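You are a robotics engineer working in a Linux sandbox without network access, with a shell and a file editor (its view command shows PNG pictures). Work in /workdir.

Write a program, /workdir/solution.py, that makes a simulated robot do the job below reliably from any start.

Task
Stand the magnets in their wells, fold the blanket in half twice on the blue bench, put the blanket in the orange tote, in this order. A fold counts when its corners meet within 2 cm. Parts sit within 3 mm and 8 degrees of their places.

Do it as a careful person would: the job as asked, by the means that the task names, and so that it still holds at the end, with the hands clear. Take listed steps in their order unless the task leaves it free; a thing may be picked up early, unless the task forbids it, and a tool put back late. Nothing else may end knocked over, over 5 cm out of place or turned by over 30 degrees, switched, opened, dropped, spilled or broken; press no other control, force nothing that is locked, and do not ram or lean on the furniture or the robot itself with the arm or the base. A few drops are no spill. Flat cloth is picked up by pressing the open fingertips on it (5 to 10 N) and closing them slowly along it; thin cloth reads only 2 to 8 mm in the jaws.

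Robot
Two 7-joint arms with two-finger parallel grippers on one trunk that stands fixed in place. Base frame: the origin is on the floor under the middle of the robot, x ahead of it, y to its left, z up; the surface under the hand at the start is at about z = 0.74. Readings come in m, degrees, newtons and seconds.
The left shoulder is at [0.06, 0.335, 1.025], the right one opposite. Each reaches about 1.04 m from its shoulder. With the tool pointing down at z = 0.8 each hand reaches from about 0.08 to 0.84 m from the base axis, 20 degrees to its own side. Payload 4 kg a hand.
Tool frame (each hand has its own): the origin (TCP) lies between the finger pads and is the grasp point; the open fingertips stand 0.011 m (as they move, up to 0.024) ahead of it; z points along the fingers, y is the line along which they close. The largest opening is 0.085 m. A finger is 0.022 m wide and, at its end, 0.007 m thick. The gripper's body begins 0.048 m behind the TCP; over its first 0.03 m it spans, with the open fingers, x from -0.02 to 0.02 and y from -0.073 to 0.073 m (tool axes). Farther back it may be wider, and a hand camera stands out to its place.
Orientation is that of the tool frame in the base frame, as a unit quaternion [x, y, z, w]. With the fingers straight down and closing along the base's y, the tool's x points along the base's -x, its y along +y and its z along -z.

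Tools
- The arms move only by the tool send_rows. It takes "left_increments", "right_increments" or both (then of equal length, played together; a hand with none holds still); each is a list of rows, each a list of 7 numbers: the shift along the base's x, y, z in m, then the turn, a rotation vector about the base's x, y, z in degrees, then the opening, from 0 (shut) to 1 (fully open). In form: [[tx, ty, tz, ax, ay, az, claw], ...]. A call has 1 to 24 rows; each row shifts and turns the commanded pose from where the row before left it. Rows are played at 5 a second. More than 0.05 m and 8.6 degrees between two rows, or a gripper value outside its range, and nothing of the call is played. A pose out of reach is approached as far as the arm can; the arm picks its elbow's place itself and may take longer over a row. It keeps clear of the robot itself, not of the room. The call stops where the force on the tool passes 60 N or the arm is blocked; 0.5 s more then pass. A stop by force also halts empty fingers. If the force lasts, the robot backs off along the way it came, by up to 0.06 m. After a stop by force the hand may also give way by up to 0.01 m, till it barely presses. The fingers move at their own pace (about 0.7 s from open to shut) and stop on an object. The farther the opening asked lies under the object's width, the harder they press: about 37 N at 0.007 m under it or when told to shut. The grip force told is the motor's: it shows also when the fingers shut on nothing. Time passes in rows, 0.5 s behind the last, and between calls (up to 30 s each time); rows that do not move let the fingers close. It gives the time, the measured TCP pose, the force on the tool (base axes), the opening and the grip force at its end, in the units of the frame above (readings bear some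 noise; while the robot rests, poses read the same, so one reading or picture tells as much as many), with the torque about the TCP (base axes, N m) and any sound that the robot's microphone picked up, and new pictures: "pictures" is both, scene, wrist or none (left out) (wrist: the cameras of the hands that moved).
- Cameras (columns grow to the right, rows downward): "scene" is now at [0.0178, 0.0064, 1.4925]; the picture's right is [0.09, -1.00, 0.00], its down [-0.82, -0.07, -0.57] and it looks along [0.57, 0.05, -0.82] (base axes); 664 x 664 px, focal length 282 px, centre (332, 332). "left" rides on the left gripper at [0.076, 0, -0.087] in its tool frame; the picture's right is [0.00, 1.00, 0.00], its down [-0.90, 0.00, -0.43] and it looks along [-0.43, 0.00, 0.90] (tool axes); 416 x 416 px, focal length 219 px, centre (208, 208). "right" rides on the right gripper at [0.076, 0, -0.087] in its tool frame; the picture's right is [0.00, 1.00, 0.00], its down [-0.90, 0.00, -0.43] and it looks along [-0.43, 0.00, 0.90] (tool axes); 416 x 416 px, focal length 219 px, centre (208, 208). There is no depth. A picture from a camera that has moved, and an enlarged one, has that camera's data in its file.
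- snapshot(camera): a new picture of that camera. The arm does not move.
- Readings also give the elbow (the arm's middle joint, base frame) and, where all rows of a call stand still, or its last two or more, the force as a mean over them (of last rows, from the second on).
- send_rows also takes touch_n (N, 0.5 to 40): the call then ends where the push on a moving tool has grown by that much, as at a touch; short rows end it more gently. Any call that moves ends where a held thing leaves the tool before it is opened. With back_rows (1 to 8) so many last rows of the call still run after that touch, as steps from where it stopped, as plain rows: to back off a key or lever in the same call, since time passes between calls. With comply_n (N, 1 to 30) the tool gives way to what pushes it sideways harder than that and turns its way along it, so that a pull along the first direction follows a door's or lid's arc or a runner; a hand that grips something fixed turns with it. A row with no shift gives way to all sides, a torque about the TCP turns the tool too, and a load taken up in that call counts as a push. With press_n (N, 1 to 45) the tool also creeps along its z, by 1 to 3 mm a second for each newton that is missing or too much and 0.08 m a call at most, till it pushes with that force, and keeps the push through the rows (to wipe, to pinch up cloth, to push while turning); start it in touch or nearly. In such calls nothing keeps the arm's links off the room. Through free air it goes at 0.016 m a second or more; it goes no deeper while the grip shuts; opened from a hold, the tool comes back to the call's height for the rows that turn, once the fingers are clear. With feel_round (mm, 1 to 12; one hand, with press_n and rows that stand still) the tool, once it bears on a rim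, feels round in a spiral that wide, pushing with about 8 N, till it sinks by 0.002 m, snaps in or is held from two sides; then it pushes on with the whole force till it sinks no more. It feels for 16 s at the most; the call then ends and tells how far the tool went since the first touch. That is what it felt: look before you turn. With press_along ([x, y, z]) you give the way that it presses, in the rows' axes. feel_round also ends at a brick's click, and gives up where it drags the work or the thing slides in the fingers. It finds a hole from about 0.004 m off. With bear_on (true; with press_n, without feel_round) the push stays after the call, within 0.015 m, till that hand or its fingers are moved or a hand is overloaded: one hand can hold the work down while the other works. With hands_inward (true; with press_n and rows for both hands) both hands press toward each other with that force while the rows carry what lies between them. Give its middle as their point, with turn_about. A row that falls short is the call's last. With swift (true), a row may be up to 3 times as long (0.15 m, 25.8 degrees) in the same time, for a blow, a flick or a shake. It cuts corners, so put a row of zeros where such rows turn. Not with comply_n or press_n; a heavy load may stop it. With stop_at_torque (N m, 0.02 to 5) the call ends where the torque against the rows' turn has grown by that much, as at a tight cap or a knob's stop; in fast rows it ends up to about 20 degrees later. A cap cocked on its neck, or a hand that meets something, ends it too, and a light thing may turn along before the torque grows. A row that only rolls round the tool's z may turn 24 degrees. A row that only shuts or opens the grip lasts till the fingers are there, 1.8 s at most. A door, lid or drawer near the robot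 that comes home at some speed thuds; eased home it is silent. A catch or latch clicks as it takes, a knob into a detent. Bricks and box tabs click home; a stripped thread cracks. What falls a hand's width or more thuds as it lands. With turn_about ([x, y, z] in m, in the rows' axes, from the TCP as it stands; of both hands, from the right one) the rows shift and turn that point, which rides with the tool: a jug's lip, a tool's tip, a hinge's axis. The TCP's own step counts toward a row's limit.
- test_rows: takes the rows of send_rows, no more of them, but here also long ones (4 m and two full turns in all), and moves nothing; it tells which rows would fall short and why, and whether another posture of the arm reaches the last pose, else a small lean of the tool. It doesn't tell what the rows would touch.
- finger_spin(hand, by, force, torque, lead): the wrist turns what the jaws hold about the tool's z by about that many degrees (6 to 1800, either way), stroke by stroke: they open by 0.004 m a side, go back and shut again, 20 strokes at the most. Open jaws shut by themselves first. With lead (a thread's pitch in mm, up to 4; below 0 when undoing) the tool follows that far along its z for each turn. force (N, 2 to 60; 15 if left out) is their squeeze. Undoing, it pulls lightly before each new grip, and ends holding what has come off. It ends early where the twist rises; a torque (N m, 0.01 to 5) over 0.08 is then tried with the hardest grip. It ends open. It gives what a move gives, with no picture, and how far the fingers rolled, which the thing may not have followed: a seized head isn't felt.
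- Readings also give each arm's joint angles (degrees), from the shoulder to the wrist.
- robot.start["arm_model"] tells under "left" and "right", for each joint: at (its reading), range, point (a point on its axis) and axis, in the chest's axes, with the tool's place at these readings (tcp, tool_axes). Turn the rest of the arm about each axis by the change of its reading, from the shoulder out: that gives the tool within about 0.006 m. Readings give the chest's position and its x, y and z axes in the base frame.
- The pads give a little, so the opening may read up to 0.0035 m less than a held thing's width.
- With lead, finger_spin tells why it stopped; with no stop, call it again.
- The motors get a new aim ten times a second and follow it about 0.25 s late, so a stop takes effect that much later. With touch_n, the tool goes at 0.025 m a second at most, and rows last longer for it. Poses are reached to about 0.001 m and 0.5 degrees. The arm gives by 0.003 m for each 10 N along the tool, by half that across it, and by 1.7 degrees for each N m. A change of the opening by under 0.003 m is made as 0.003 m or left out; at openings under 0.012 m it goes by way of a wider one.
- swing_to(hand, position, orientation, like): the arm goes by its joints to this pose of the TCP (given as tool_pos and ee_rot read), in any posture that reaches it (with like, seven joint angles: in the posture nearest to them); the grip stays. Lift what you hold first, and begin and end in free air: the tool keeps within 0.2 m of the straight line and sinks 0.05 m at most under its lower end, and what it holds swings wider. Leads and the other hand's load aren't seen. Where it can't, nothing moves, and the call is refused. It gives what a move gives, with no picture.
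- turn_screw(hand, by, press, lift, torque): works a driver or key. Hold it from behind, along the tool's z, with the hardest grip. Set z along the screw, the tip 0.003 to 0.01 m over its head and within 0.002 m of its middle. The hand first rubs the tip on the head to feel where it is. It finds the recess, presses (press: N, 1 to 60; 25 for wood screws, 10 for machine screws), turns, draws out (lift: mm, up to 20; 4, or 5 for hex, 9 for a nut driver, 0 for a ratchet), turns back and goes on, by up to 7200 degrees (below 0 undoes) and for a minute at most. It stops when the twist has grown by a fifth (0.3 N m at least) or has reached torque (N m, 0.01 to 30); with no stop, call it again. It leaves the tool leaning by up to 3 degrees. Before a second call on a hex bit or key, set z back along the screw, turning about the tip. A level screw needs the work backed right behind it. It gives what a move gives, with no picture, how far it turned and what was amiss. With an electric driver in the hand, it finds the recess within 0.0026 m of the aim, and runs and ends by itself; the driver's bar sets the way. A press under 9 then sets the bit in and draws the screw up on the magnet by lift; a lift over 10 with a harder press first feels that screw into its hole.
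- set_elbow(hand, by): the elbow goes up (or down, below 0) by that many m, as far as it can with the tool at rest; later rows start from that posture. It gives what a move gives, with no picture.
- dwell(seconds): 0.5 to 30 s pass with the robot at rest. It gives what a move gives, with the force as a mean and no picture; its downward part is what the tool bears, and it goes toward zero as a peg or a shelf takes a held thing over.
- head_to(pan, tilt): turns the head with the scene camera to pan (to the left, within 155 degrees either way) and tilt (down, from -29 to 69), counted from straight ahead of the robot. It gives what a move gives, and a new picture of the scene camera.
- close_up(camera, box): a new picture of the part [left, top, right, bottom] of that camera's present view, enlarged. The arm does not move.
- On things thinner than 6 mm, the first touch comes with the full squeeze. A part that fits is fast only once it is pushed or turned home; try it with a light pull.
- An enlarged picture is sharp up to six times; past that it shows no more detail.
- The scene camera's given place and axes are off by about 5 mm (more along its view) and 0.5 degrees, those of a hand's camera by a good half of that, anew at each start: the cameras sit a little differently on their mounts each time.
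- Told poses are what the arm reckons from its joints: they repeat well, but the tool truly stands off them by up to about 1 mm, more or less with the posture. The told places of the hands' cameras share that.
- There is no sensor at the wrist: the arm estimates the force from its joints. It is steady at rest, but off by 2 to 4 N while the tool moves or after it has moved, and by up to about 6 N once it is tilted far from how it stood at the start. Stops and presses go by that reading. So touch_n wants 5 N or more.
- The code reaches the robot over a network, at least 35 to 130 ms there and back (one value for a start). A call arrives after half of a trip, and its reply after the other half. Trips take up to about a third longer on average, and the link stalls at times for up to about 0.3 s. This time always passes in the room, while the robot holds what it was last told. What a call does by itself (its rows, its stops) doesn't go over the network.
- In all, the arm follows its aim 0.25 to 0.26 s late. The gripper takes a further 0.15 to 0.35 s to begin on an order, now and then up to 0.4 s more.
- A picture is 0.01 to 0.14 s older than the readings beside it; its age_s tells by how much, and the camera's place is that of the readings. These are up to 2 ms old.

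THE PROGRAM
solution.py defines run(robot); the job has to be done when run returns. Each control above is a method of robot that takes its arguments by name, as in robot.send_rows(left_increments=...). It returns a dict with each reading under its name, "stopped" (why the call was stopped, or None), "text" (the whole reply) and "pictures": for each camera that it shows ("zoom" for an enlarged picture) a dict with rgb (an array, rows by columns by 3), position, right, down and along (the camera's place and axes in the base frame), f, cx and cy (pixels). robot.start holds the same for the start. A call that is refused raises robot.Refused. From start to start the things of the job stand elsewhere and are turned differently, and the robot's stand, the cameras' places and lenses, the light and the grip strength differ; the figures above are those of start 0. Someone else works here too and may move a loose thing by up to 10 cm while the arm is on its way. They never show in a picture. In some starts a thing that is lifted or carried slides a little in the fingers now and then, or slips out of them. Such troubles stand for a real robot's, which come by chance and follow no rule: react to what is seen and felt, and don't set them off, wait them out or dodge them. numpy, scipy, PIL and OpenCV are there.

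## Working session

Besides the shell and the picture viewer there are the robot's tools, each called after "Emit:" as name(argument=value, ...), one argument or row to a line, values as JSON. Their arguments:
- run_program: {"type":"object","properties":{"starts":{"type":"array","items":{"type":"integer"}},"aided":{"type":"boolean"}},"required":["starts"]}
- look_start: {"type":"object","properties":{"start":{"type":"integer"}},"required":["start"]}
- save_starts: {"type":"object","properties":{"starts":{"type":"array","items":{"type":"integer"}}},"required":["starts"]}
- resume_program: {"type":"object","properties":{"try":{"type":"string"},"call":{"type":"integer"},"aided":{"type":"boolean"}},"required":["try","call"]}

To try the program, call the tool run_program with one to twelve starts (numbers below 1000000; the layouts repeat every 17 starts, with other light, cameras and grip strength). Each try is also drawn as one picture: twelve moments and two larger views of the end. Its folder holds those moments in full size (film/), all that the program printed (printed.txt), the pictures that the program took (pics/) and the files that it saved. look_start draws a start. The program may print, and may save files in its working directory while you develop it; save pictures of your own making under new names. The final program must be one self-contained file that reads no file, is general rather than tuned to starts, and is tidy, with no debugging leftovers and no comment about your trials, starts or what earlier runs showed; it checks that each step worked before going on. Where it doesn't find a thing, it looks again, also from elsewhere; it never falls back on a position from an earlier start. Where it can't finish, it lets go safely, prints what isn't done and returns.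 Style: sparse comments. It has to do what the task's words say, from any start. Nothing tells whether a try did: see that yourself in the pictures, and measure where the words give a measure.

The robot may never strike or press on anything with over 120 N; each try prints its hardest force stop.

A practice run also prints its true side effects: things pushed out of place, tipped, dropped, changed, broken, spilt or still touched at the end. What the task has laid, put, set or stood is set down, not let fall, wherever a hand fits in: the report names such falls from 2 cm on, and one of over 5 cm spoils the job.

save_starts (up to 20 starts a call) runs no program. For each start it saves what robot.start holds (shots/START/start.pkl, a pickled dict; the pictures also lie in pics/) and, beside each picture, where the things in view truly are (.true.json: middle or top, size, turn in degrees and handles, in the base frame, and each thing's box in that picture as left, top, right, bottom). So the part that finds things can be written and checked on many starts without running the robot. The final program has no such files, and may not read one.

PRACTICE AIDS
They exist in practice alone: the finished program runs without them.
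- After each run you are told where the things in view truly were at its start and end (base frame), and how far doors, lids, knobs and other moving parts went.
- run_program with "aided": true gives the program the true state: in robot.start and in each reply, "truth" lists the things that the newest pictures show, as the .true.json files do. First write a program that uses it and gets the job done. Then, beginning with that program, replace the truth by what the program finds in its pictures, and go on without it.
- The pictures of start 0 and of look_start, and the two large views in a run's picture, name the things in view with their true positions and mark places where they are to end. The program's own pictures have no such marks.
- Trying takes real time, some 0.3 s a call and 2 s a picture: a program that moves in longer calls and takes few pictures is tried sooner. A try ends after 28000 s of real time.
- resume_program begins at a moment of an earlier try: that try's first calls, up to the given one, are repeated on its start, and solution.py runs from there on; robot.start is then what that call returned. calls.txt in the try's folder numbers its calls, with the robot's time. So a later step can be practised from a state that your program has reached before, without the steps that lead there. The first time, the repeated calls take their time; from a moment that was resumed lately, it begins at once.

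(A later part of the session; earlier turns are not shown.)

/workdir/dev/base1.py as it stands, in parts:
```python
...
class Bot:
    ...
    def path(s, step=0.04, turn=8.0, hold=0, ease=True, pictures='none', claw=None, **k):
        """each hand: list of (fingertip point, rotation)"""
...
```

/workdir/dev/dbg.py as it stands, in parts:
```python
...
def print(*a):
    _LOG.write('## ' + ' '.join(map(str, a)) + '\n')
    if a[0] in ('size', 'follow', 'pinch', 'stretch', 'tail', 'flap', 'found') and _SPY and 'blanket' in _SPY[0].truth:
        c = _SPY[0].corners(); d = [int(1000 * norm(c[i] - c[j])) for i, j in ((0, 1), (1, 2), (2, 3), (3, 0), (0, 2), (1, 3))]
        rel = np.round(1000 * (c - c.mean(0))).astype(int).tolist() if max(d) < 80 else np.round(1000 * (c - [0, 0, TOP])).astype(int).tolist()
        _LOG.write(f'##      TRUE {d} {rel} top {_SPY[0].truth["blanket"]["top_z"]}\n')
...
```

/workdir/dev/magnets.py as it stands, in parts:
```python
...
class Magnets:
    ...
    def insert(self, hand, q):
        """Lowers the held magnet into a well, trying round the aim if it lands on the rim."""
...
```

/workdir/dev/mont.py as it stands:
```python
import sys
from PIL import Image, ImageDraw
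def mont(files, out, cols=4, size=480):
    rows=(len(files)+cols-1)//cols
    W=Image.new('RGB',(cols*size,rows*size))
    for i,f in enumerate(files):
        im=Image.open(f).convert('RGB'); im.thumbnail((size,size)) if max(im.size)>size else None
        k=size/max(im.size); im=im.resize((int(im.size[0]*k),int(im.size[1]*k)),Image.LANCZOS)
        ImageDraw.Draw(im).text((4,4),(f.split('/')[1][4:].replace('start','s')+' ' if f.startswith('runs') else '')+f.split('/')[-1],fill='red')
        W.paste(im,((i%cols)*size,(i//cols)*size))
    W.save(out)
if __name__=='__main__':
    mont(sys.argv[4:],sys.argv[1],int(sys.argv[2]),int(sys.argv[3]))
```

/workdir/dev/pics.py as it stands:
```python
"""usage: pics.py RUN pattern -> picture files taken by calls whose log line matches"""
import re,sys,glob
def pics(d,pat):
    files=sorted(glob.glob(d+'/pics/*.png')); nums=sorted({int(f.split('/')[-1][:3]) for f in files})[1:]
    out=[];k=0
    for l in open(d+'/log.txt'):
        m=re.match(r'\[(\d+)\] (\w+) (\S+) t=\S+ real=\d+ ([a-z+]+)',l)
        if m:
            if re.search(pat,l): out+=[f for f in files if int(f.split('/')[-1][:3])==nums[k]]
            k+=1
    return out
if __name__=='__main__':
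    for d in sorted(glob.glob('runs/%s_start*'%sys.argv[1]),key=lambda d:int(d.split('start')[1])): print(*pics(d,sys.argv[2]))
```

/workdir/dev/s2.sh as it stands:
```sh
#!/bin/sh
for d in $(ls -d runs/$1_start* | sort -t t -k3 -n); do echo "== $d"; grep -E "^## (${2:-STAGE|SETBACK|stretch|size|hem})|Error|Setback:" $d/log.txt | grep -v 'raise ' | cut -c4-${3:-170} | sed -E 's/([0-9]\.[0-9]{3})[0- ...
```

Emit:
run_program(
  starts=[34,36,37,38,39,40,41,43,45,46,48,49],
  aided=true,
)

```text
start 34: the program ran to its end; ended at 562 s after 197 calls; force stops 0; side effects: spark blanket is still touched; picture: runs/067_start34/film.png
truly, at the start (base frame, m): magnet middle [0.465, -0.28, 0.757], turned -68.0 degrees; magnet middle [0.524, -0.27, 0.757], turned -90.0 degrees; magnet middle [0.585, -0.274, 0.757], turned -85.0 degrees; magnet middle [0.642, -0.288, 0.757], turned -78.0 degrees; magnet middle [0.853, -0.201, 0.757], turned 141.0 degrees; blanket middle [0.613, 0.373, 0.76], its own corners [[0.459, 0.328, 0.741], [0.579, 0.301, 0.741], [0.656, 0.431, 0.741], [0.667, 0.32, 0.741]], 25% lying open; orange tote top [0.648, -0.115, 0.744], turned -90.0 degrees; small wire spool middle [0.55, -0.478, 0.769], turned -90.0 degrees; tote middle [0.62, -0.115, 0.756], turned -90.0 degrees; spool washer middle [0.66, -0.435, 0.745], turned -90.0 degrees; brake disc middle [0.66, -0.51, 0.745], turned -90.0 degrees
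truly, at the end (base frame, m): magnet middle [0.473, -0.114, 0.761], turned -83.0 degrees; magnet middle [0.473, -0.026, 0.761], turned -90.0 degrees; magnet middle [0.472, -0.07, 0.761], turned -86.0 degrees; magnet middle [0.473, -0.201, 0.761], turned -78.0 degrees; magnet middle [0.473, -0.158, 0.761], turned -145.0 degrees; blanket middle [0.385, 0.252, 0.994], its own corners [[0.392, 0.114, 0.74], [0.362, 0.41, 0.786], [0.385, 0.4, 1.192], [0.378, 0.069, 1.193]], 13% lying open; blue bench top [0.725, 0.384, 0.74], turned 90.0 degrees; orange tote top [0.647, -0.114, 0.744], turned -90.0 degrees

start 36: the program ran to its end; ended at 55 s after 23 calls; force stops 0; side effects: none; picture: runs/067_start36/film.png
truly, at the start (base frame, m): magnet middle [0.494, -0.23, 0.757], turned -92.0 degrees; magnet middle [0.55, -0.253, 0.757], turned 2.0 degrees; magnet middle [0.622, -0.236, 0.757], turned -80.0 degrees; magnet middle [0.886, -0.148, 0.757], turned -121.0 degrees; magnet middle [0.778, -0.253, 0.757], turned -119.0 degrees; blanket middle [0.64, 0.321, 0.765], its own corners [[0.501, 0.353, 0.741], [0.606, 0.287, 0.741], [0.72, 0.382, 0.741], [0.679, 0.27, 0.756]], 19% lying open; blue bench top [0.725, 0.434, 0.74], turned 90.0 degrees; orange tote top [0.648, -0.065, 0.744], turned -90.0 degrees; tote middle [0.62, -0.065, 0.756], turned -90.0 degrees; small wire spool middle [0.55, -0.428, 0.769], turned -90.0 degrees; spool washer middle [0.66, -0.385, 0.745], turned -90.0 degrees; brake disc middle [0.66, -0.46, 0.745], turned -90.0 degrees; brake spring middle [0.71, -0.525, 0.75], turned -90.0 degrees
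truly, at the end (base frame, m): magnet middle [0.475, 0.024, 0.761], turned -107.0 degrees; magnet middle [0.55, -0.253, 0.757], turned 2.0 degrees; magnet middle [0.622, -0.236, 0.757], turned -80.0 degrees; magnet middle [0.886, -0.148, 0.757], turned -121.0 degrees; magnet middle [0.778, -0.253, 0.757], turned -119.0 degrees; blanket middle [0.64, 0.321, 0.765], its own corners [[0.501, 0.353, 0.741], [0.606, 0.287, 0.741], [0.72, 0.382, 0.741], [0.679, 0.27, 0.756]], 19% lying open; blue bench top [0.725, 0.434, 0.74], turned 90.0 degrees; orange tote top [0.647, -0.064, 0.744], turned -90.0 degrees; small wire spool middle [0.55, -0.428, 0.769], turned -90.0 degrees; spool washer middle [0.66, -0.385, 0.745], turned -90.0 degrees; brake disc middle [0.66, -0.46, 0.745], turned -90.0 degrees; tote middle [0.62, -0.064, 0.756], turned -90.0 degrees; firebrick liner middle [0.74, 0.674, 0.803], turned -90.0 degrees; brake spring middle [0.71, -0.525, 0.75], turned -90.0 degrees

start 37: the program ran to its end; ended at 20 s after 7 calls; force stops 0; side effects: none; picture: runs/067_start37/film.png
truly, at the start (base frame, m): magnet middle [0.471, -0.334, 0.757], turned -115.0 degrees; magnet middle [0.526, -0.323, 0.757], turned -81.0 degrees; magnet middle [0.625, -0.342, 0.757], turned -108.0 degrees; magnet middle [0.689, -0.344, 0.757], turned -30.0 degrees; magnet middle [0.783, -0.338, 0.757], turned -167.0 degrees; blanket middle [0.68, 0.36, 0.762], its own corners [[0.526, 0.327, 0.741], [0.646, 0.288, 0.741], [0.743, 0.435, 0.741], [0.685, 0.331, 0.774]], 24% lying open; blue bench top [0.725, 0.334, 0.74], turned 90.0 degrees; orange tote top [0.648, -0.165, 0.744], turned -90.0 degrees; small wire spool middle [0.55, -0.528, 0.769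], turned -90.0 degrees; tote middle [0.62, -0.165, 0.756], turned -90.0 degrees; spool washer middle [0.66, -0.485, 0.745], turned -90.0 degrees
truly, at the end (base frame, m): magnet middle [0.471, -0.334, 0.757], turned -115.0 degrees; magnet middle [0.526, -0.323, 0.757], turned -81.0 degrees; magnet middle [0.625, -0.342, 0.757], turned -108.0 degrees; magnet middle [0.689, -0.344, 0.757], turned -30.0 degrees; magnet middle [0.783, -0.338, 0.757], turned -167.0 degrees; blanket middle [0.68, 0.36, 0.762], its own corners [[0.526, 0.327, 0.741], [0.646, 0.288, 0.741], [0.743, 0.435, 0.741], [0.685, 0.331, 0.774]], 24% lying open; blue bench top [0.725, 0.334, 0.74], turned 90.0 degrees; orange tote top [0.648, -0.165, 0.744], turned -90.0 degrees; small wire spool middle [0.55, -0.528, 0.769], turned -90.0 degrees; spool washer middle [0.66, -0.485, 0.745], turned -90.0 degrees; firebrick liner middle [0.74, 0.574, 0.803], turned -90.0 degrees; tote middle [0.62, -0.165, 0.756], turned -90.0 degrees; fire grate middle [0.48, 0.6, 0.752], turned 0.0 degrees; flue top middle [0.6, 0.597, 0.75], turned -90.0 degrees; brake disc middle [0.66, -0.56, 0.745], turned -90.0 degrees; firebrick liner middle [0.74, 0.626, 0.803], turned -90.0 degrees

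start 38: the program ran to its end; ended at 17 s after 7 calls; force stops 0; side effects: none; picture: runs/067_start38/film.png
truly, at the start (base frame, m): magnet middle [0.119, -0.632, 0.757], turned -135.0 degrees; magnet middle [0.089, -0.683, 0.757], turned 15.0 degrees; magnet middle [0.174, -0.711, 0.757], turned -128.0 degrees; magnet middle [0.056, -0.618, 0.757], turned 143.0 degrees; magnet middle [0.293, -0.823, 0.757], turned 54.0 degrees; blanket middle [0.622, -0.398, 0.764], its own corners [[0.52, -0.291, 0.741], [0.562, -0.413, 0.741], [0.712, -0.373, 0.751], [0.618, -0.429, 0.775]], 20% lying open; blue bench top [0.749, -0.347, 0.74], turned 45.0 degrees; orange tote top [0.341, -0.645, 0.744], turned -135.0 degrees; small wire spool middle [0.016, -0.833, 0.769], turned -135.0 degrees; spool washer middle [0.124, -0.88, 0.745], turned -135.0 degrees; brake disc middle [0.071, -0.933, 0.745], turned -135.0 degrees; brake spring middle [0.06, -1.015, 0.75], turned -135.0 degrees; wing nut middle [0.011, -1.064, 0.75], turned -135.0 degrees; feeder base middle [-0.134, -1.011, 0.82], turned -135.0 degrees; tote middle [0.322, -0.626, 0.756], turned -135.0 degrees
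truly, at the end (base frame, m): magnet middle [0.119, -0.632, 0.757], turned -135.0 degrees; magnet middle [0.089, -0.683, 0.757], turned 15.0 degrees; magnet middle [0.174, -0.711, 0.757], turned -128.0 degrees; magnet middle [0.056, -0.618, 0.757], turned 143.0 degrees; magnet middle [0.293, -0.823, 0.757], turned 54.0 degrees; blanket middle [0.622, -0.398, 0.764], its own corners [[0.52, -0.291, 0.741], [0.562, -0.413, 0.741], [0.712, -0.373, 0.751], [0.618, -0.429, 0.775]], 20% lying open; blue bench top [0.749, -0.347, 0.74], turned 45.0 degrees; orange tote top [0.341, -0.645, 0.744], turned -135.0 degrees; tote middle [0.322, -0.626, 0.756], turned -135.0 degrees; spool washer middle [0.124, -0.88, 0.745], turned -135.0 degrees; small wire spool middle [0.016, -0.833, 0.769], turned -135.0 degrees; brake disc middle [0.071, -0.933, 0.745], turned -135.0 degrees; fire grate middle [0.764, 0.014, 0.752], turned -45.0 degrees

start 39: the program ran to its end; ended at 562 s after 229 calls; force stops 0; side effects: spark blanket is still touched; picture: runs/067_start39/film.png
truly, at the start (base frame, m): magnet middle [0.425, -0.43, 0.757], turned -90.0 degrees; magnet middle [0.477, -0.434, 0.757], turned -71.0 degrees; magnet middle [0.64, -0.44, 0.757], turned 102.0 degrees; magnet middle [0.377, -0.431, 0.757], turned 89.0 degrees; magnet middle [0.888, -0.389, 0.757], turned -118.0 degrees; blanket middle [0.578, 0.116, 0.764], its own corners [[0.439, 0.112, 0.741], [0.537, 0.081, 0.741], [0.62, 0.202, 0.741], [0.702, 0.179, 0.768]], 20% lying open; blue bench top [0.675, 0.234, 0.74], turned 90.0 degrees; orange tote top [0.598, -0.265, 0.744], turned -90.0 degrees; small wire spool middle [0.5, -0.628, 0.769], turned -90.0 degrees; spool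 washer middle [0.61, -0.585, 0.745], turned -90.0 degrees; tote middle [0.57, -0.265, 0.756], turned -90.0 degrees; brake disc middle [0.61, -0.66, 0.745], turned -90.0 degrees; brake spring middle [0.66, -0.725, 0.75], turned -90.0 degrees
truly, at the end (base frame, m): magnet middle [0.423, -0.183, 0.761], turned -44.0 degrees; magnet middle [0.424, -0.27, 0.761], turned -56.0 degrees; magnet middle [0.425, -0.358, 0.761], turned 148.0 degrees; magnet middle [0.423, -0.227, 0.761], turned 105.0 degrees; magnet middle [0.425, -0.315, 0.761], turned -28.0 degrees; blanket middle [0.578, 0.182, 0.815], its own corners [[0.628, 0.243, 0.867], [0.59, 0.31, 0.991], [0.478, 0.164, 0.742], [0.574, 0.168, 0.823]], 17% lying open; blue bench top [0.675, 0.234, 0.74], turned 90.0 degrees; orange tote top [0.597, -0.268, 0.744], turned -89.0 degrees; firebrick liner middle [0.69, 0.474, 0.803], turned -90.0 degrees; flue top middle [0.55, 0.497, 0.75], turned -90.0 degrees; firebrick liner middle [0.69, 0.526, 0.803], turned -90.0 degrees; tote middle [0.569, -0.268, 0.756], turned -89.0 degrees; liner comb middle [0.69, 0.5, 0.752], turned -90.0 degrees; fire grate middle [0.43, 0.5, 0.752], turned 0.0 degrees; spool washer middle [0.61, -0.585, 0.745], turned -90.0 degrees; small wire spool middle [0.5, -0.628, 0.769], turned -90.0 degrees

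start 40: the program ran to its end; ended at 21 s after 7 calls; force stops 0; side effects: none; picture: runs/067_start40/film.png
truly, at the start (base frame, m): magnet middle [0.456, -0.239, 0.757], turned -86.0 degrees; magnet middle [0.549, -0.24, 0.757], turned -95.0 degrees; magnet middle [0.609, -0.226, 0.757], turned -97.0 degrees; magnet middle [0.67, -0.221, 0.757], turned 63.0 degrees; magnet middle [0.821, -0.234, 0.757], turned -64.0 degrees; blanket middle [0.614, 0.404, 0.763], its own corners [[0.464, 0.393, 0.741], [0.587, 0.348, 0.741], [0.677, 0.475, 0.741], [0.613, 0.394, 0.769]], 24% lying open; orange tote top [0.647, -0.065, 0.744], turned -90.0 degrees; tote middle [0.62, -0.065, 0.756], turned -90.0 degrees; small wire spool middle [0.55, -0.428, 0.769], turned -90.0 degrees; spool washer middle [0.66, -0.385, 0.745], turned -90.0 degrees; brake disc middle [0.66, -0.46, 0.745], turned -90.0 degrees
truly, at the end (base frame, m): magnet middle [0.456, -0.239, 0.757], turned -86.0 degrees; magnet middle [0.549, -0.24, 0.757], turned -95.0 degrees; magnet middle [0.609, -0.226, 0.757], turned -97.0 degrees; magnet middle [0.67, -0.221, 0.757], turned 63.0 degrees; magnet middle [0.821, -0.234, 0.757], turned -64.0 degrees; blanket middle [0.614, 0.404, 0.763], its own corners [[0.464, 0.393, 0.741], [0.587, 0.348, 0.741], [0.677, 0.475, 0.741], [0.613, 0.394, 0.769]], 24% lying open; blue bench top [0.725, 0.434, 0.74], turned 90.0 degrees; orange tote top [0.647, -0.065, 0.744], turned -90.0 degrees; small wire spool middle [0.55, -0.428, 0.769], turned -90.0 degrees; fire grate middle [0.48, 0.7, 0.752], turned 0.0 degrees; spool washer middle [0.66, -0.385, 0.745], turned -90.0 degrees; brake disc middle [0.66, -0.46, 0.745], turned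 -90.0 degrees; flue top middle [0.6, 0.697, 0.75], turned -90.0 degrees; firebrick liner middle [0.74, 0.674, 0.803], turned -90.0 degrees; firebrick liner middle [0.74, 0.726, 0.803], turned -90.0 degrees; brake spring middle [0.71, -0.525, 0.75], turned -90.0 degrees

start 41: the program ran to its end; ended at 393 s after 192 calls; force stops 0; side effects: none; picture: runs/067_start41/film.png
truly, at the start (base frame, m): magnet middle [0.383, -0.619, 0.757], turned -81.0 degrees; magnet middle [0.45, -0.63, 0.757], turned -93.0 degrees; magnet middle [0.521, -0.64, 0.757], turned -110.0 degrees; magnet middle [0.626, -0.649, 0.757], turned 128.0 degrees; magnet middle [0.79, -0.635, 0.757], turned 82.0 degrees; blanket middle [0.647, -0.032, 0.764], its own corners [[0.502, -0.005, 0.741], [0.597, -0.083, 0.741], [0.716, 0.001, 0.743], [0.658, -0.046, 0.776]], 22% lying open; blue bench top [0.625, 0.034, 0.74], turned 90.0 degrees; orange tote top [0.548, -0.465, 0.744], turned -90.0 degrees; tote middle [0.52, -0.465, 0.756], turned -90.0 degrees
truly, at the end (base frame, m): magnet middle [0.375, -0.463, 0.761], turned -65.0 degrees; magnet middle [0.375, -0.375, 0.761], turned -18.0 degrees; magnet middle [0.374, -0.507, 0.761], turned -81.0 degrees; magnet middle [0.374, -0.551, 0.761], turned 63.0 degrees; magnet middle [0.79, -0.635, 0.757], turned 82.0 degrees; blanket middle [0.647, -0.032, 0.764], its own corners [[0.502, -0.005, 0.741], [0.597, -0.083, 0.741], [0.716, 0.001, 0.743], [0.658, -0.046, 0.776]], 22% lying open; blue bench top [0.625, 0.034, 0.74], turned 90.0 degrees; orange tote top [0.547, -0.464, 0.744], turned -90.0 degrees; firebrick liner middle [0.64, 0.326, 0.803], turned -90.0 degrees; firebrick liner middle [0.64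, 0.274, 0.803], turned -90.0 degrees; burner foot plate middle [0.525, 0.475, 0.746], turned -90.0 degrees; window plate middle [0.6, 0.606, 0.801], turned 0.0 degrees; tote middle [0.52, -0.463, 0.756], turned -90.0 degrees; flue top middle [0.5, 0.297, 0.75], turned -90.0 degrees; liner comb middle [0.64, 0.3, 0.752], turned -90.0 degrees; plain plate middle [0.6, 0.642, 0.801], turned 0.0 degrees

start 43: the program ran to its end; ended at 561 s after 211 calls; force stops 0; side effects: spark blanket is still touched; picture: runs/067_start43/film.png
truly, at the start (base frame, m): magnet middle [0.514, -0.681, 0.757], turned -70.0 degrees; magnet middle [0.336, -0.682, 0.757], turned 54.0 degrees; magnet middle [0.782, -0.639, 0.757], turned -75.0 degrees; magnet middle [0.451, -0.679, 0.757], turned 142.0 degrees; magnet middle [0.698, -0.604, 0.757], turned -121.0 degrees; blanket middle [0.542, -0.132, 0.761], its own corners [[0.39, -0.113, 0.741], [0.503, -0.157, 0.741], [0.607, -0.084, 0.741], [0.527, -0.178, 0.744]], 23% lying open; blue bench top [0.575, -0.016, 0.74], turned 90.0 degrees; orange tote top [0.498, -0.515, 0.744], turned -90.0 degrees; tote middle [0.47, -0.515, 0.756], turned -90.0 degrees; fire grate middle [0.33, 0.25, 0.752], turned 0.0 degrees; flue top middle [0.45, 0.247, 0.75], turned -90.0 degrees; firebrick liner middle [0.59, 0.224, 0.803], turned -90.0 degrees; firebrick liner middle [0.59, 0.276, 0.803], turned -90.0 degrees; liner comb middle [0.59, 0.25, 0.752], turned -90.0 degrees; spool washer middle [0.51, -0.835, 0.745], turned -90.0 degrees; small wire spool middle [0.4, -0.878, 0.769], turned -90.0 degrees
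truly, at the end (base frame, m): magnet middle [0.325, -0.512, 0.761], turned 19.0 degrees; magnet middle [0.324, -0.556, 0.761], turned 99.0 degrees; magnet middle [0.325, -0.469, 0.761], turned 46.0 degrees; magnet middle [0.325, -0.424, 0.761], turned 149.0 degrees; blanket middle [0.413, -0.102, 0.744], its own corners [[0.302, -0.01, 0.746], [0.317, -0.052, 0.741], [0.306, -0.007, 0.741], [0.305, -0.008, 0.742]], 26% lying open; blue bench top [0.575, -0.016, 0.74], turned 90.0 degrees; orange tote top [0.497, -0.513, 0.744], turned -90.0 degrees; tote middle [0.47, -0.513, 0.756], turned -90.0 degrees; firebrick liner middle [0.59, 0.224, 0.803], turned -90.0 degrees; fire grate middle [0.33, 0.25, 0.752], turned 0.0 degrees; flue top middle [0.453, 0.245, 0.75], turned -90.0 degrees; liner comb middle [0.59, 0.25, 0.752], turned -90.0 degrees

start 45: the program ran to its end; ended at 22 s after 7 calls; force stops 0; side effects: none; picture: runs/067_start45/film.png
truly, at the start (base frame, m): magnet middle [0.475, -0.324, 0.757], turned 42.0 degrees; magnet middle [0.545, -0.34, 0.757], turned 63.0 degrees; magnet middle [0.603, -0.316, 0.757], turned -83.0 degrees; magnet middle [0.667, -0.337, 0.757], turned 45.0 degrees; magnet middle [0.775, -0.337, 0.757], turned -88.0 degrees; blanket middle [0.722, 0.208, 0.76], its own corners [[0.582, 0.277, 0.741], [0.662, 0.19, 0.741], [0.798, 0.24, 0.741], [0.706, 0.167, 0.742]], 23% lying open; blue bench top [0.725, 0.334, 0.74], turned 90.0 degrees; orange tote top [0.648, -0.165, 0.744], turned -90.0 degrees; small wire spool middle [0.55, -0.528, 0.769], turned -90.0 degrees; spool washer middle [0.66, -0.485, 0.745], turned -90.0 degrees; brake disc middle [0.66, -0.56, 0.745], turned -90.0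 degrees; tote middle [0.62, -0.165, 0.756], turned -90.0 degrees; brake spring middle [0.71, -0.625, 0.75], turned -90.0 degrees
truly, at the end (base frame, m): magnet middle [0.475, -0.324, 0.757], turned 42.0 degrees; magnet middle [0.545, -0.34, 0.757], turned 63.0 degrees; magnet middle [0.603, -0.316, 0.757], turned -83.0 degrees; magnet middle [0.667, -0.337, 0.757], turned 45.0 degrees; magnet middle [0.775, -0.337, 0.757], turned -88.0 degrees; blanket middle [0.722, 0.208, 0.76], its own corners [[0.582, 0.277, 0.741], [0.662, 0.19, 0.741], [0.798, 0.24, 0.741], [0.706, 0.167, 0.742]], 23% lying open; blue bench top [0.725, 0.334, 0.74], turned 90.0 degrees; orange tote top [0.648, -0.165, 0.744], turned -90.0 degrees; small wire spool middle [0.55, -0.528, 0.769], turned -90.0 degrees; spool washer middle [0.66, -0.485, 0.745], turned -90.0 degrees; brake disc middle [0.66, -0.56, 0.745], turned -90.0 degrees; firebrick liner middle [0.74, 0.574, 0.803], turned -90.0 degrees; fire grate middle [0.48, 0.6, 0.752], turned 0.0 degrees; flue top middle [0.6, 0.597, 0.75], turned -90.0 degrees; brake spring middle [0.71, -0.625, 0.75], turned -90.0 degrees; firebrick liner middle [0.74, 0.626, 0.803], turned -90.0 degrees

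start 46: the program ran to its end; ended at 561 s after 225 calls; force stops 0; side effects: spark blanket is still touched; picture: runs/067_start46/film.png
truly, at the start (base frame, m): magnet middle [0.352, -0.437, 0.757], turned 57.0 degrees; magnet middle [0.507, -0.418, 0.757], turned -74.0 degrees; magnet middle [0.617, -0.434, 0.757], turned 1.0 degrees; magnet middle [0.558, -0.445, 0.757], turned -91.0 degrees; magnet middle [0.72, -0.419, 0.757], turned 174.0 degrees; blanket middle [0.614, 0.115, 0.763], its own corners [[0.463, 0.073, 0.741], [0.595, 0.068, 0.741], [0.648, 0.197, 0.744], [0.634, 0.077, 0.761]], 21% lying open; blue bench top [0.625, 0.234, 0.74], turned 90.0 degrees; orange tote top [0.548, -0.265, 0.744], turned -90.0 degrees; small wire spool middle [0.45, -0.628, 0.769], turned -90.0 degrees; spool washer middle [0.56, -0.585, 0.745], turned -90.0 degrees; brake disc middle [0.56, -0.66, 0.745], turned -90.0 degrees; brake spring middle [0.61, -0.725, 0.75], turned -90.0 degrees; wing nut middle [0.61, -0.795, 0.75], turned -90.0 degrees; tote middle [0.52, -0.265, 0.756], turned -90.0 degrees; feeder base middle [0.47, -0.86, 0.82], turned -90.0 degrees
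truly, at the end (base frame, m): magnet middle [0.374, -0.17, 0.761], turned 170.0 degrees; blanket middle [0.438, 0.106, 0.754], its own corners [[0.326, -0.021, 0.742], [0.319, 0.226, 0.743], [0.319, 0.233, 0.742], [0.329, -0.019, 0.741]], 36% lying open; orange tote top [0.547, -0.261, 0.744], turned -91.0 degrees; tote middle [0.519, -0.261, 0.756], turned -91.0 degrees; firebrick liner middle [0.64, 0.474, 0.803], turned -90.0 degrees; flue top middle [0.5, 0.497, 0.75], turned -90.0 degrees; fire grate middle [0.38, 0.5, 0.752], turned 0.0 degrees; liner comb middle [0.64, 0.5, 0.752], turned -90.0 degrees; firebrick liner middle [0.64, 0.526, 0.803], turned -90.0 degrees

start 48: the program ran to its end; ended at 562 s after 229 calls; force stops 0; side effects: spark blanket is still touched; picture: runs/067_start48/film.png
truly, at the start (base frame, m): magnet middle [0.446, -0.398, 0.757], turned -44.0 degrees; magnet middle [0.526, -0.384, 0.757], turned -37.0 degrees; magnet middle [0.61, -0.38, 0.757], turned -103.0 degrees; magnet middle [0.666, -0.382, 0.757], turned -92.0 degrees; magnet middle [0.776, -0.392, 0.757], turned -81.0 degrees; blanket middle [0.66, 0.293, 0.762], its own corners [[0.518, 0.248, 0.741], [0.635, 0.244, 0.741], [0.69, 0.373, 0.743], [0.679, 0.256, 0.757]], 22% lying open; orange tote top [0.648, -0.215, 0.744], turned -90.0 degrees; tote middle [0.62, -0.215, 0.756], turned -90.0 degrees; small wire spool middle [0.55, -0.578, 0.769], turned -90.0 degrees; spool washer middle [0.66, -0.535, 0.745], turned -90.0 degrees; brake disc middle [0.66, -0.61, 0.745], turned -90.0 degrees; brake spring middle [0.71, -0.675, 0.75], turned -90.0 degrees
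truly, at the end (base frame, m): magnet middle [0.475, -0.26, 0.761], turned 129.0 degrees; magnet middle [0.474, -0.216, 0.761], turned -41.0 degrees; magnet middle [0.474, -0.304, 0.761], turned -120.0 degrees; magnet middle [0.474, -0.127, 0.761], turned -93.0 degrees; magnet middle [0.474, -0.173, 0.761], turned -81.0 degrees; blanket middle [0.807, 0.438, 0.913], its own corners [[0.764, 0.466, 0.844], [0.752, 0.434, 0.881], [0.751, 0.407, 0.878], [0.757, 0.464, 0.884]], 8% lying open; blue bench top [0.725, 0.284, 0.74], turned 90.0 degrees; orange tote top [0.647, -0.215, 0.744], turned -90.0 degrees; firebrick liner middle [0.74, 0.524, 0.803], turned -90.0 degrees; firebrick liner middle [0.74, 0.576, 0.803], turned -90.0 degrees; liner comb middle [0.74, 0.55, 0.752], turned -90.0 degrees; flue top middle [0.6, 0.547, 0.75], turned -90.0 degrees; tote middle [0.62, -0.215, 0.756], turned -90.0 degrees; leaflet middle [0.923, 0.725, 0.873], turned -90.0 degrees; small wire spool middle [0.55, -0.578, 0.769], turned -90.0 degrees; spool washer middle [0.66, -0.535, 0.745], turned -90.0 degrees

start 49: the program ran to its end; ended at 204 s after 98 calls; force stops 0; side effects: none; picture: runs/067_start49/film.png
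truly, at the start (base frame, m): magnet middle [0.505, -0.431, 0.757], turned -141.0 degrees; magnet middle [0.909, -0.353, 0.757], turned -84.0 degrees; magnet middle [0.585, -0.427, 0.757], turned -69.0 degrees; magnet middle [0.679, -0.433, 0.757], turned -93.0 degrees; magnet middle [0.749, -0.461, 0.757], turned -172.0 degrees; blanket middle [0.625, 0.162, 0.761], its own corners [[0.487, 0.107, 0.741], [0.625, 0.114, 0.741], [0.644, 0.267, 0.752], [0.639, 0.113, 0.741]], 22% lying open; blue bench top [0.725, 0.234, 0.74], turned 90.0 degrees; orange tote top [0.647, -0.265, 0.744], turned -90.0 degrees; small wire spool middle [0.55, -0.628, 0.769], turned -90.0 degrees; spool washer middle [0.66, -0.585, 0.745], turned -90.0 degrees; brake disc middle [0.66, -0.66, 0.745], turned -90.0 degrees; brake spring middle [0.71, -0.725, 0.75], turned -90.0 degrees; tote middle [0.62, -0.265, 0.756], turned -90.0 degrees; feeder base middle [0.57, -0.86, 0.82], turned -90.0 degrees; wing nut middle [0.71, -0.795, 0.75], turned -90.0 degrees
truly, at the end (base frame, m): magnet middle [0.474, -0.266, 0.761], turned -122.0 degrees; magnet middle [0.909, -0.353, 0.757], turned -84.0 degrees; magnet middle [0.473, -0.179, 0.761], turned -54.0 degrees; magnet middle [0.474, -0.355, 0.761], turned -94.0 degrees; magnet middle [0.749, -0.461, 0.757], turned -172.0 degrees; blanket middle [0.625, 0.162, 0.761], its own corners [[0.487, 0.107, 0.741], [0.625, 0.114, 0.741], [0.644, 0.267, 0.752], [0.639, 0.113, 0.741]], 22% lying open; blue bench top [0.725, 0.234, 0.74], turned 90.0 degrees; orange tote top [0.647, -0.266, 0.744], turned -90.0 degrees; small wire spool middle [0.55, -0.628, 0.769], turned -90.0 degrees; fire grate middle [0.48, 0.5, 0.752], turned 0.0 degrees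; firebrick liner middle [0.74, 0.474, 0.803], turned -90.0 degrees; flue top middle [0.6, 0.497, 0.75], turned -90.0 degrees; firebrick liner middle [0.74, 0.526, 0.803], turned -90.0 degrees; spool washer middle [0.66, -0.585, 0.745], turned -90.0 degrees; brake disc middle [0.66, -0.66, 0.745], turned -90.0 degrees; liner comb middle [0.74, 0.5, 0.752], turned -90.0 degrees
```

```bash
cd /workdir && sh dev/s2.sh 067 'STAGE|SETBACK|setback|stretch|Not done' 110 | tr '\n' ';' | sed 's/;==/\n==/g; s/STAGE //g'
```

```text
== runs/067_start34;magnets 150.0;0.351 0.463 0.542 0.475 ;SETBACK the blanket slipped out 323.3;0.439 0.412 0.441 0.570 0.414 ;rough 537.7;eoutError: cap
== runs/067_start36;Not done: the magnets, the folds and the blanket in the tote; not every well has its magnet.
== runs/067_start37;Not done: the magnets, the folds and the blanket in the tote; not every well has its magnet.
== runs/067_start38;Not done: the magnets, the folds and the blanket in the tote; not every well has its magnet.
== runs/067_start39;setback a magnet covers the last well;setback a magnet or a well is not where it was seen;setback a magnet covers the last well;magnets 279.2;0.580 0.427 ;rough 374.7;spread 410.2;flat 415.1;half 445.3;quarter 487.7;SETBACK the blanket does not lie as it should 491.6;SETBACK the arms would meet 517.4;0.330 ;eoutError: cap
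== runs/067_start40;Not done: the magnets, the folds and the blanket in the tote; not every well has its magnet.
== runs/067_start41;setback a hand did not get to its place;setback a hand did not get to its place;setback a magnet or a well is not where it was seen;setback missed the magnet;setback a magnet covers the last well;setback a magnet or a well is not where it was seen;setback a magnet or a well is not where it was seen;Not done: the magnets, the folds and the blanket in the tote; not every well has its magnet.
== runs/067_start43;magnets 189.2;0.452 0.457 0.520 0.434 ;rough 352.5;spread 401.8;spread 437.4;spread 470.6;flat 474.4;half 510.7;quarter 553.3;eoutError: cap
== runs/067_start45;Not done: the magnets, the folds and the blanket in the tote; not every well has its magnet.
== runs/067_start46;setback a magnet covers the last well;setback a hand did not get to its place;setback a magnet covers the last well;setback a magnet covers the last well;setback a magnet covers the last well;magnets 233.4;0.440 0.553 0.475 ;SETBACK the blanket slipped out 371.6;0.553 0.399 ;rough 450.3;spread 493.6;flat 498.2;half 529.7;eoutError: cap
== runs/067_start48;setback a hand did not get to its place;setback a hand did not get to its place;magnets 303.0;0.572 0.390 ;rough 399.4;spread 436.4;flat 441.1;half 474.4;quarter 516.3;SETBACK the blanket does not lie as it should 519.9;SETBACK the blanket is not in view 546.8;eoutError: cap
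== runs/067_start49;setback a magnet covers the last well;setback a magnet or a well is not where it was seen;setback a magnet covers the last well;Not done: the magnets, the folds and the blanket in the tote; got no clear view of the tote.;
```

```bash
cd /workdir && for s in 36 37 38 40 45 39 46 49 41 48; do echo "== $s $(grep -E '^## (survey|tote)' runs/067_start$s/log.txt | awk '/^## survey/{printf "%s/%d/%s ", $3, (NF-4)/3, $NF} /^## tote/{if($NF=="False")printf "T! "}')"; done; python3 dev/pics.py 067 'overlook<survey_tote<survey<' > /tmp/p.txt; python3 - <<'E'
import re
fs=[]
for l in open('/tmp/p.txt'):
    p=l.split(); 
    if p: 
        r=[f for f in p if 'right' in f] or p
        fs.append(r[0] if len(p)<6 else r[min(4,len(r)-1)])
import sys; sys.path.insert(0,'/workdir/dev')
from mont import mont
mont(fs,'/workdir/v/a.png',4,416); print(fs)
E
```

```text
== 36 T! T! 0/5/5 T! 0/5/0 
== 37 0/5/0 
== 38 0/3/0 
== 40 0/5/0 
== 45 0/5/0 
== 39 0/5/6 1/4/2 2/3/2 3/2/2 3/2/1 3/2/1 2/3/1 2/3/2 3/2/0 3/2/3 4/1/1 5/0/0 
== 46 0/5/4 0/5/0 0/5/1 0/5/1 0/4/0 0/5/0 0/5/0 0/5/3 1/4/0 T! 
== 49 0/5/3 1/3/3 1/3/0 1/3/3 2/3/2 1/4/0 T! 0/5/1 0/5/3 T! T! T! T! 
== 41 0/3/5 0/2/4 1/2/3 1/1/3 1/2/2 1/1/3 T! T! 0/3/2 0/2/2 T! T! T! 0/2/1 1/0/2 0/1/1 1/1/0 1/1/1 T! T! 0/3/0 0/2/1 1/1/1 T! T! 0/3/0 T! 0/3/0 
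== 48 0/5/3 0/5/4 0/5/6 1/4/3 2/3/1 3/2/1 4/1/1 4/1/1 4/1/1 5/0/0 Traceback (most recent call last):
    fh = fp.fileno()
         ^^^^^^^^^
AttributeError: '_idat' object has no attribute 'fileno'

During handling of the above exception, another exception occurred:

Traceback (most recent call last):
  File "<stdin>", line 10, in <module>
  File "/workdir/dev/mont.py", line 11, in mont
    W.save(out)
    ~~~~~~^^^^^
ValueError: cannot write empty image
```

View /workdir/v/a.png

```bash
cd /workdir && python3 dev/pics.py 067 'overlook<survey_tote<survey' > /tmp/p.txt; python3 - <<'E'
fs=[]
for l in open('/tmp/p.txt'):
    p=l.split()
    if p: 
        r=[f for f in p if 'right' in f] or p
        fs.append(r[0] if len(r)<6 else r[5])
import sys; sys.path.insert(0,'/workdir/dev')
from mont import mont
mont(fs,'/workdir/v/a.png',4,416)
E
```

```text
(no output)
```

View /workdir/v/a.png

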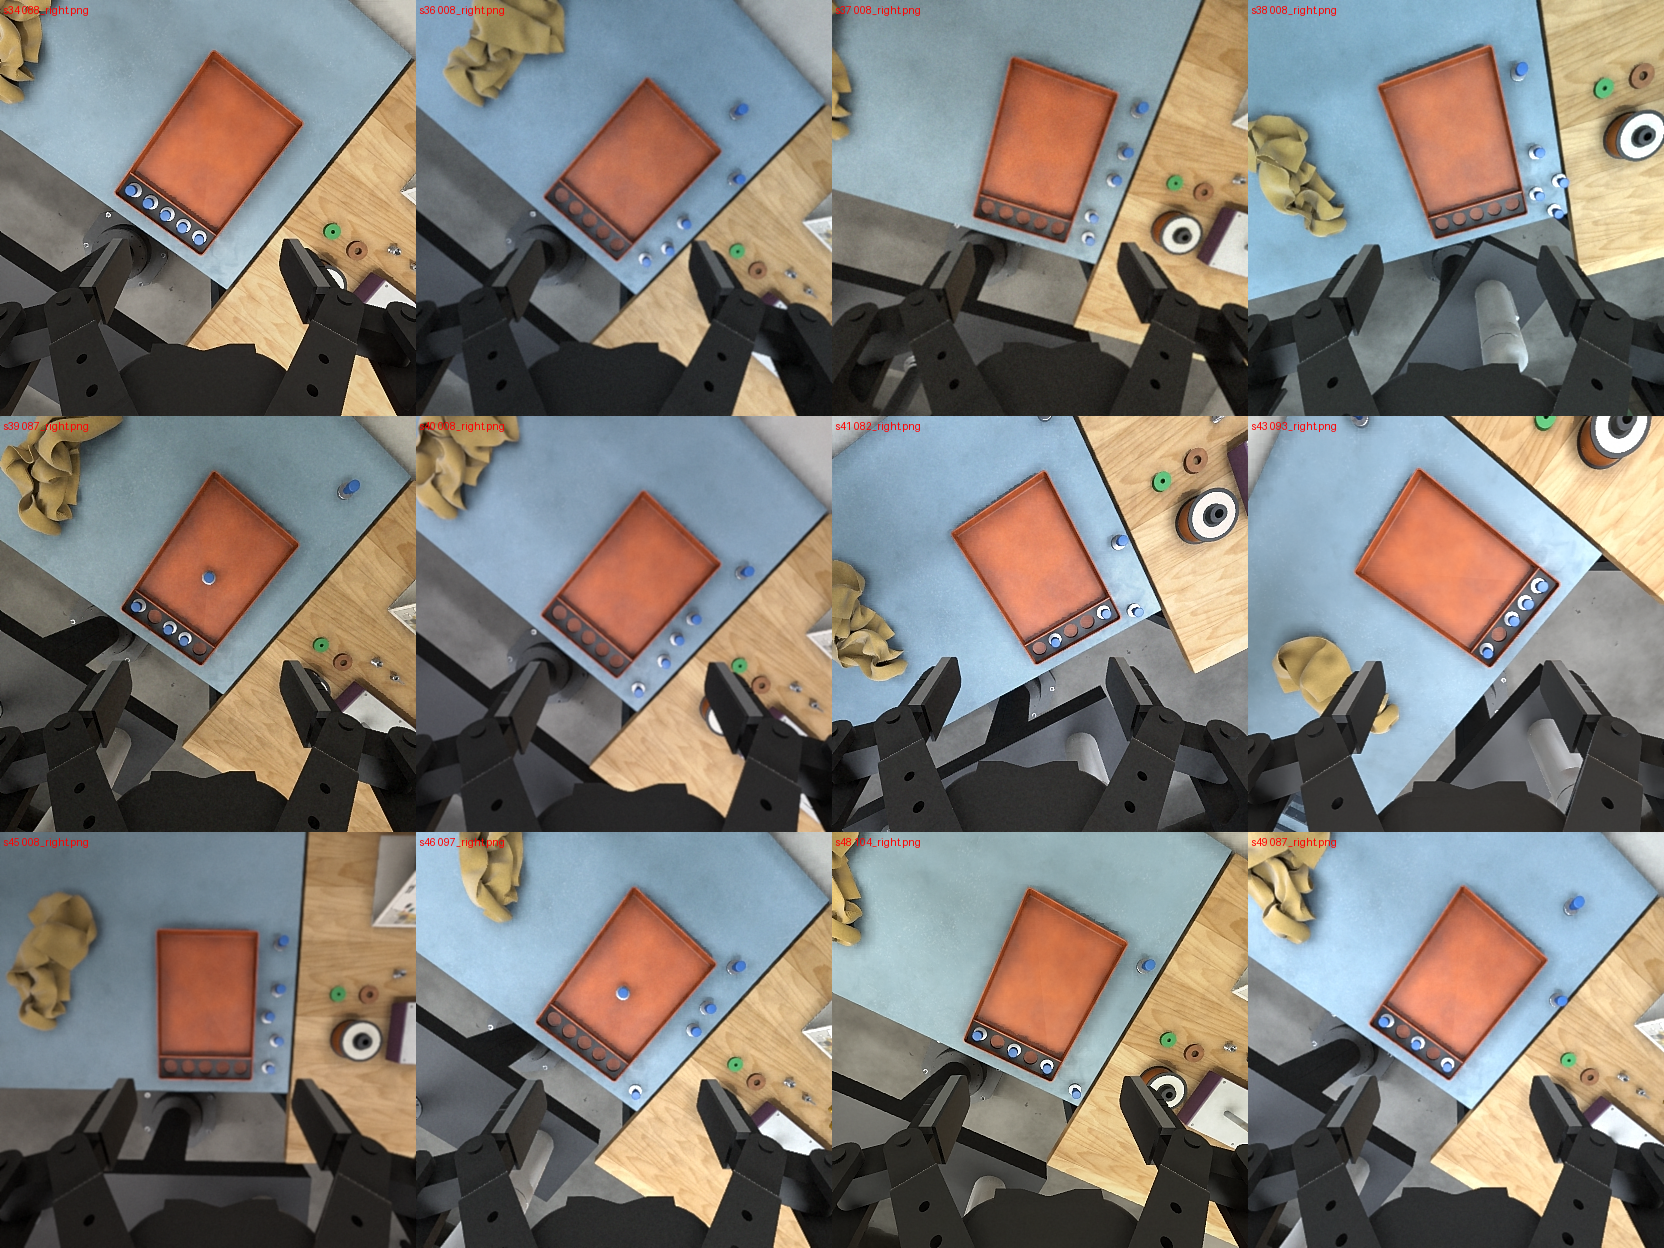

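```bash
cd /workdir && for s in 41 46 48; do echo "== $s"; grep -E -B3 '^## setback a hand' runs/067_start$s/log.txt | grep -vE '^     c|^--' | sed -E 's/ real=[0-9]+//; s/gap [0-9.]+ g[0-9.]+//g' | cut -c1-260 | head -12; done; grep -E '^## (plan|tote|knob|setback|miss|height)' runs/067_start41/log.txt | sed -E 's/([0-9]\.[0-9]{3})[0-9]+/\1/g' | cut -c4-120 | head -40;  grep -E '^## tote' runs/067_start49/log.txt | sed -E 's/([0-9]\.[0-9]{3})[0-9]+/\1/g' | cut -c4-120 | tail -9
```

```text
== 41
## miss [-0.0002 -0.0004  0.0002] 0.0216
[14] send_rows carry<bring<insert<move<stand t=35.2  | r [ 0.4349 -0.5842  0.806 ] F[-0.6, -2.1, 0.2]  q[-29  44   6  85  -2  66  10]
     > stopped in row 5 (right hand): the held thing left the tool; the commanded pose is now the measured one
## setback a hand did not get to its place
## miss [-0.0001 -0.0004 -0.0005] 0.0216
[48] send_rows carry<bring<set_upright<move<stand t=105.6  | r [ 0.5126 -0.6121  0.7903] F[0.1, -1.6, 0.9]  q[-31  44   2  86  -1  50  19]
     > stopped in row 6 (right hand): the held thing left the tool; the commanded pose is now the measured one
## setback a hand did not get to its place
== 46
## miss [-0.0003  0.0003 -0.0001] 0.0219
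[61] send_rows carry<bring<insert<move<stand t=139.5  | r [ 0.4786 -0.2288  0.8056] F[1.7, 0.5, 0.4]  q[  5  43 -14  90   9  63 -10]
     > stopped in row 5 (right hand): the held thing left the tool; the commanded pose is now the measured one
## setback a hand did not get to its place
== 48
## miss [-0.0002  0.0007 -0.0005] 0.0218
[15] send_rows carry<bring<insert<move<stand t=39.1  | r [ 0.5562 -0.2816  0.8055] F[-0.4, -1.2, 0.1]  q[ 6 39  1 93  0 48 -6]
     > stopped in row 7 (right hand): the held thing left the tool; the commanded pose is now the measured one
## setback a hand did not get to its place
## miss [ 0.0002 -0.0003 -0.0003] 0.0218
[98] send_rows carry<bring<insert<move<stand t=214.0  | r [ 0.4626 -0.31    0.8052] F[-0.4, -1.9, -0.8]  q[ -4  33  -9 107   6  45 -14]
     > stopped in row 7 (right hand): the held thing left the tool; the commanded pose is now the measured one
## setback a hand did not get to its place
tote [ 0.524 -0.461   0.74  ] 0.046 0.342 0.226 True
plan (0.149, 'right', -15, 330.046, 0.046)
knob [ 0.450 -0.629  0.769 ] 0.011 0.936 well [ 0.374 -0.376  0.751 ]
miss [-0.000 -0.000  0.000] 0.021
setback a hand did not get to its place
tote [ 0.522 -0.464  0.74  ] 0.094 0.346 0.228 True
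plan (0.134, 'right', -15, 330.094, 0.094)
knob [ 0.521 -0.639  0.769 ] 0.011 0.965 well [ 0.374 -0.420  0.751 ]
miss [-0.000  0.000 -0.000] 0.021
height -7.465e-05 [-0.000 -0.000  0.000]
tote [ 0.523 -0.464  0.74  ] 0.038 0.346 0.228 True
plan (0.329, 'right', 0, 330.038, 270.038)
knob [ 0.626 -0.649   0.769 ] 0.011 0.987 well [ 0.375 -0.465  0.751 ]
miss [-0.     -0.000 -0.000] 0.021
height -0.000 [ 0.000 -0.000  0.000]
tote [ 0.522 -0.464  0.74  ] 0.145 0.346 0.228 True
plan (0.161, 'right', -15, 330.145, 0.145)
knob [ 0.498 -0.662   0.769 ] 0.011 0.759 well [ 0.374 -0.376  0.751 ]
miss [-0.000 -0.000 -0.000] 0.021
setback a hand did not get to its place
tote [ 0.522 -0.464   0.74  ] -0.033 0.346 0.229 True
plan (1.487, 'right', -15, -0.033, -0.033)
knob [ 0.374 -0.464  0.773 ] 0.011 0.971 well [ 0.374 -0.552  0.751 ]
miss [0.000 0.000 0.000] 0.021
height 0.000 [-0.000 -0.000 -0.000]
tote [ 0.523 -0.466  0.74  ] 0.483 0.346 0.229 True
plan (0.158, 'right', -15, 330.483, 0.483)
knob [ 0.497 -0.654  0.769 ] 0.011 0.976 well [ 0.374  -0.379  0.751 ]
miss [-0.000  0.     -0.000] 0.022
height 0.000 [ 0.000  0.000 -0.000]
tote [ 0.523 -0.464  0.74  ] 0.066 0.345 0.228 False
tote [ 0.522 -0.463  0.74  ] -0.013 0.345 0.228 False
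tote [ 0.533 -0.464  0.74  ] 0.296 0.325 0.228 True
plan (0.289, 'right', -15, 270.296, 0.296)
setback a magnet or a well is not where it was seen
tote [ 0.522 -0.464  0.74  ] 0.198 0.346 0.229 True
plan (0.925, 'right', -15, 0.198, 0.198)
knob [ 0.373 -0.421  0.773 ] 0.011 0.972 well [ 0.374 -0.509  0.751 ]
miss [ 0.000 -0.000 -0.000] 0.021
height 0.000 [-0.000  0.000 -0.000]
tote [ 0.619 -0.263  0.74  ] -0.076 0.346 0.228 True
tote [ 0.620 -0.262  0.74  ] 0.032 0.346 0.228 True
tote [ 0.620 -0.262  0.74  ] 0.022 0.344 0.228 False
tote [ 0.631 -0.262  0.74  ] 0.156 0.322 0.228 True
tote [ 0.620 -0.263   0.74  ] 0.151 0.346 0.228 True
tote [ 0.620 -0.263  0.74  ] 0.416 0.345 0.229 False
tote [ 0.620 -0.263  0.74  ] 0.322 0.344 0.228 False
tote [ 0.620 -0.263  0.74  ] 0.426 0.344 0.228 False
tote [ 0.621 -0.264  0.74  ] 0.346 0.341 0.228 False
```

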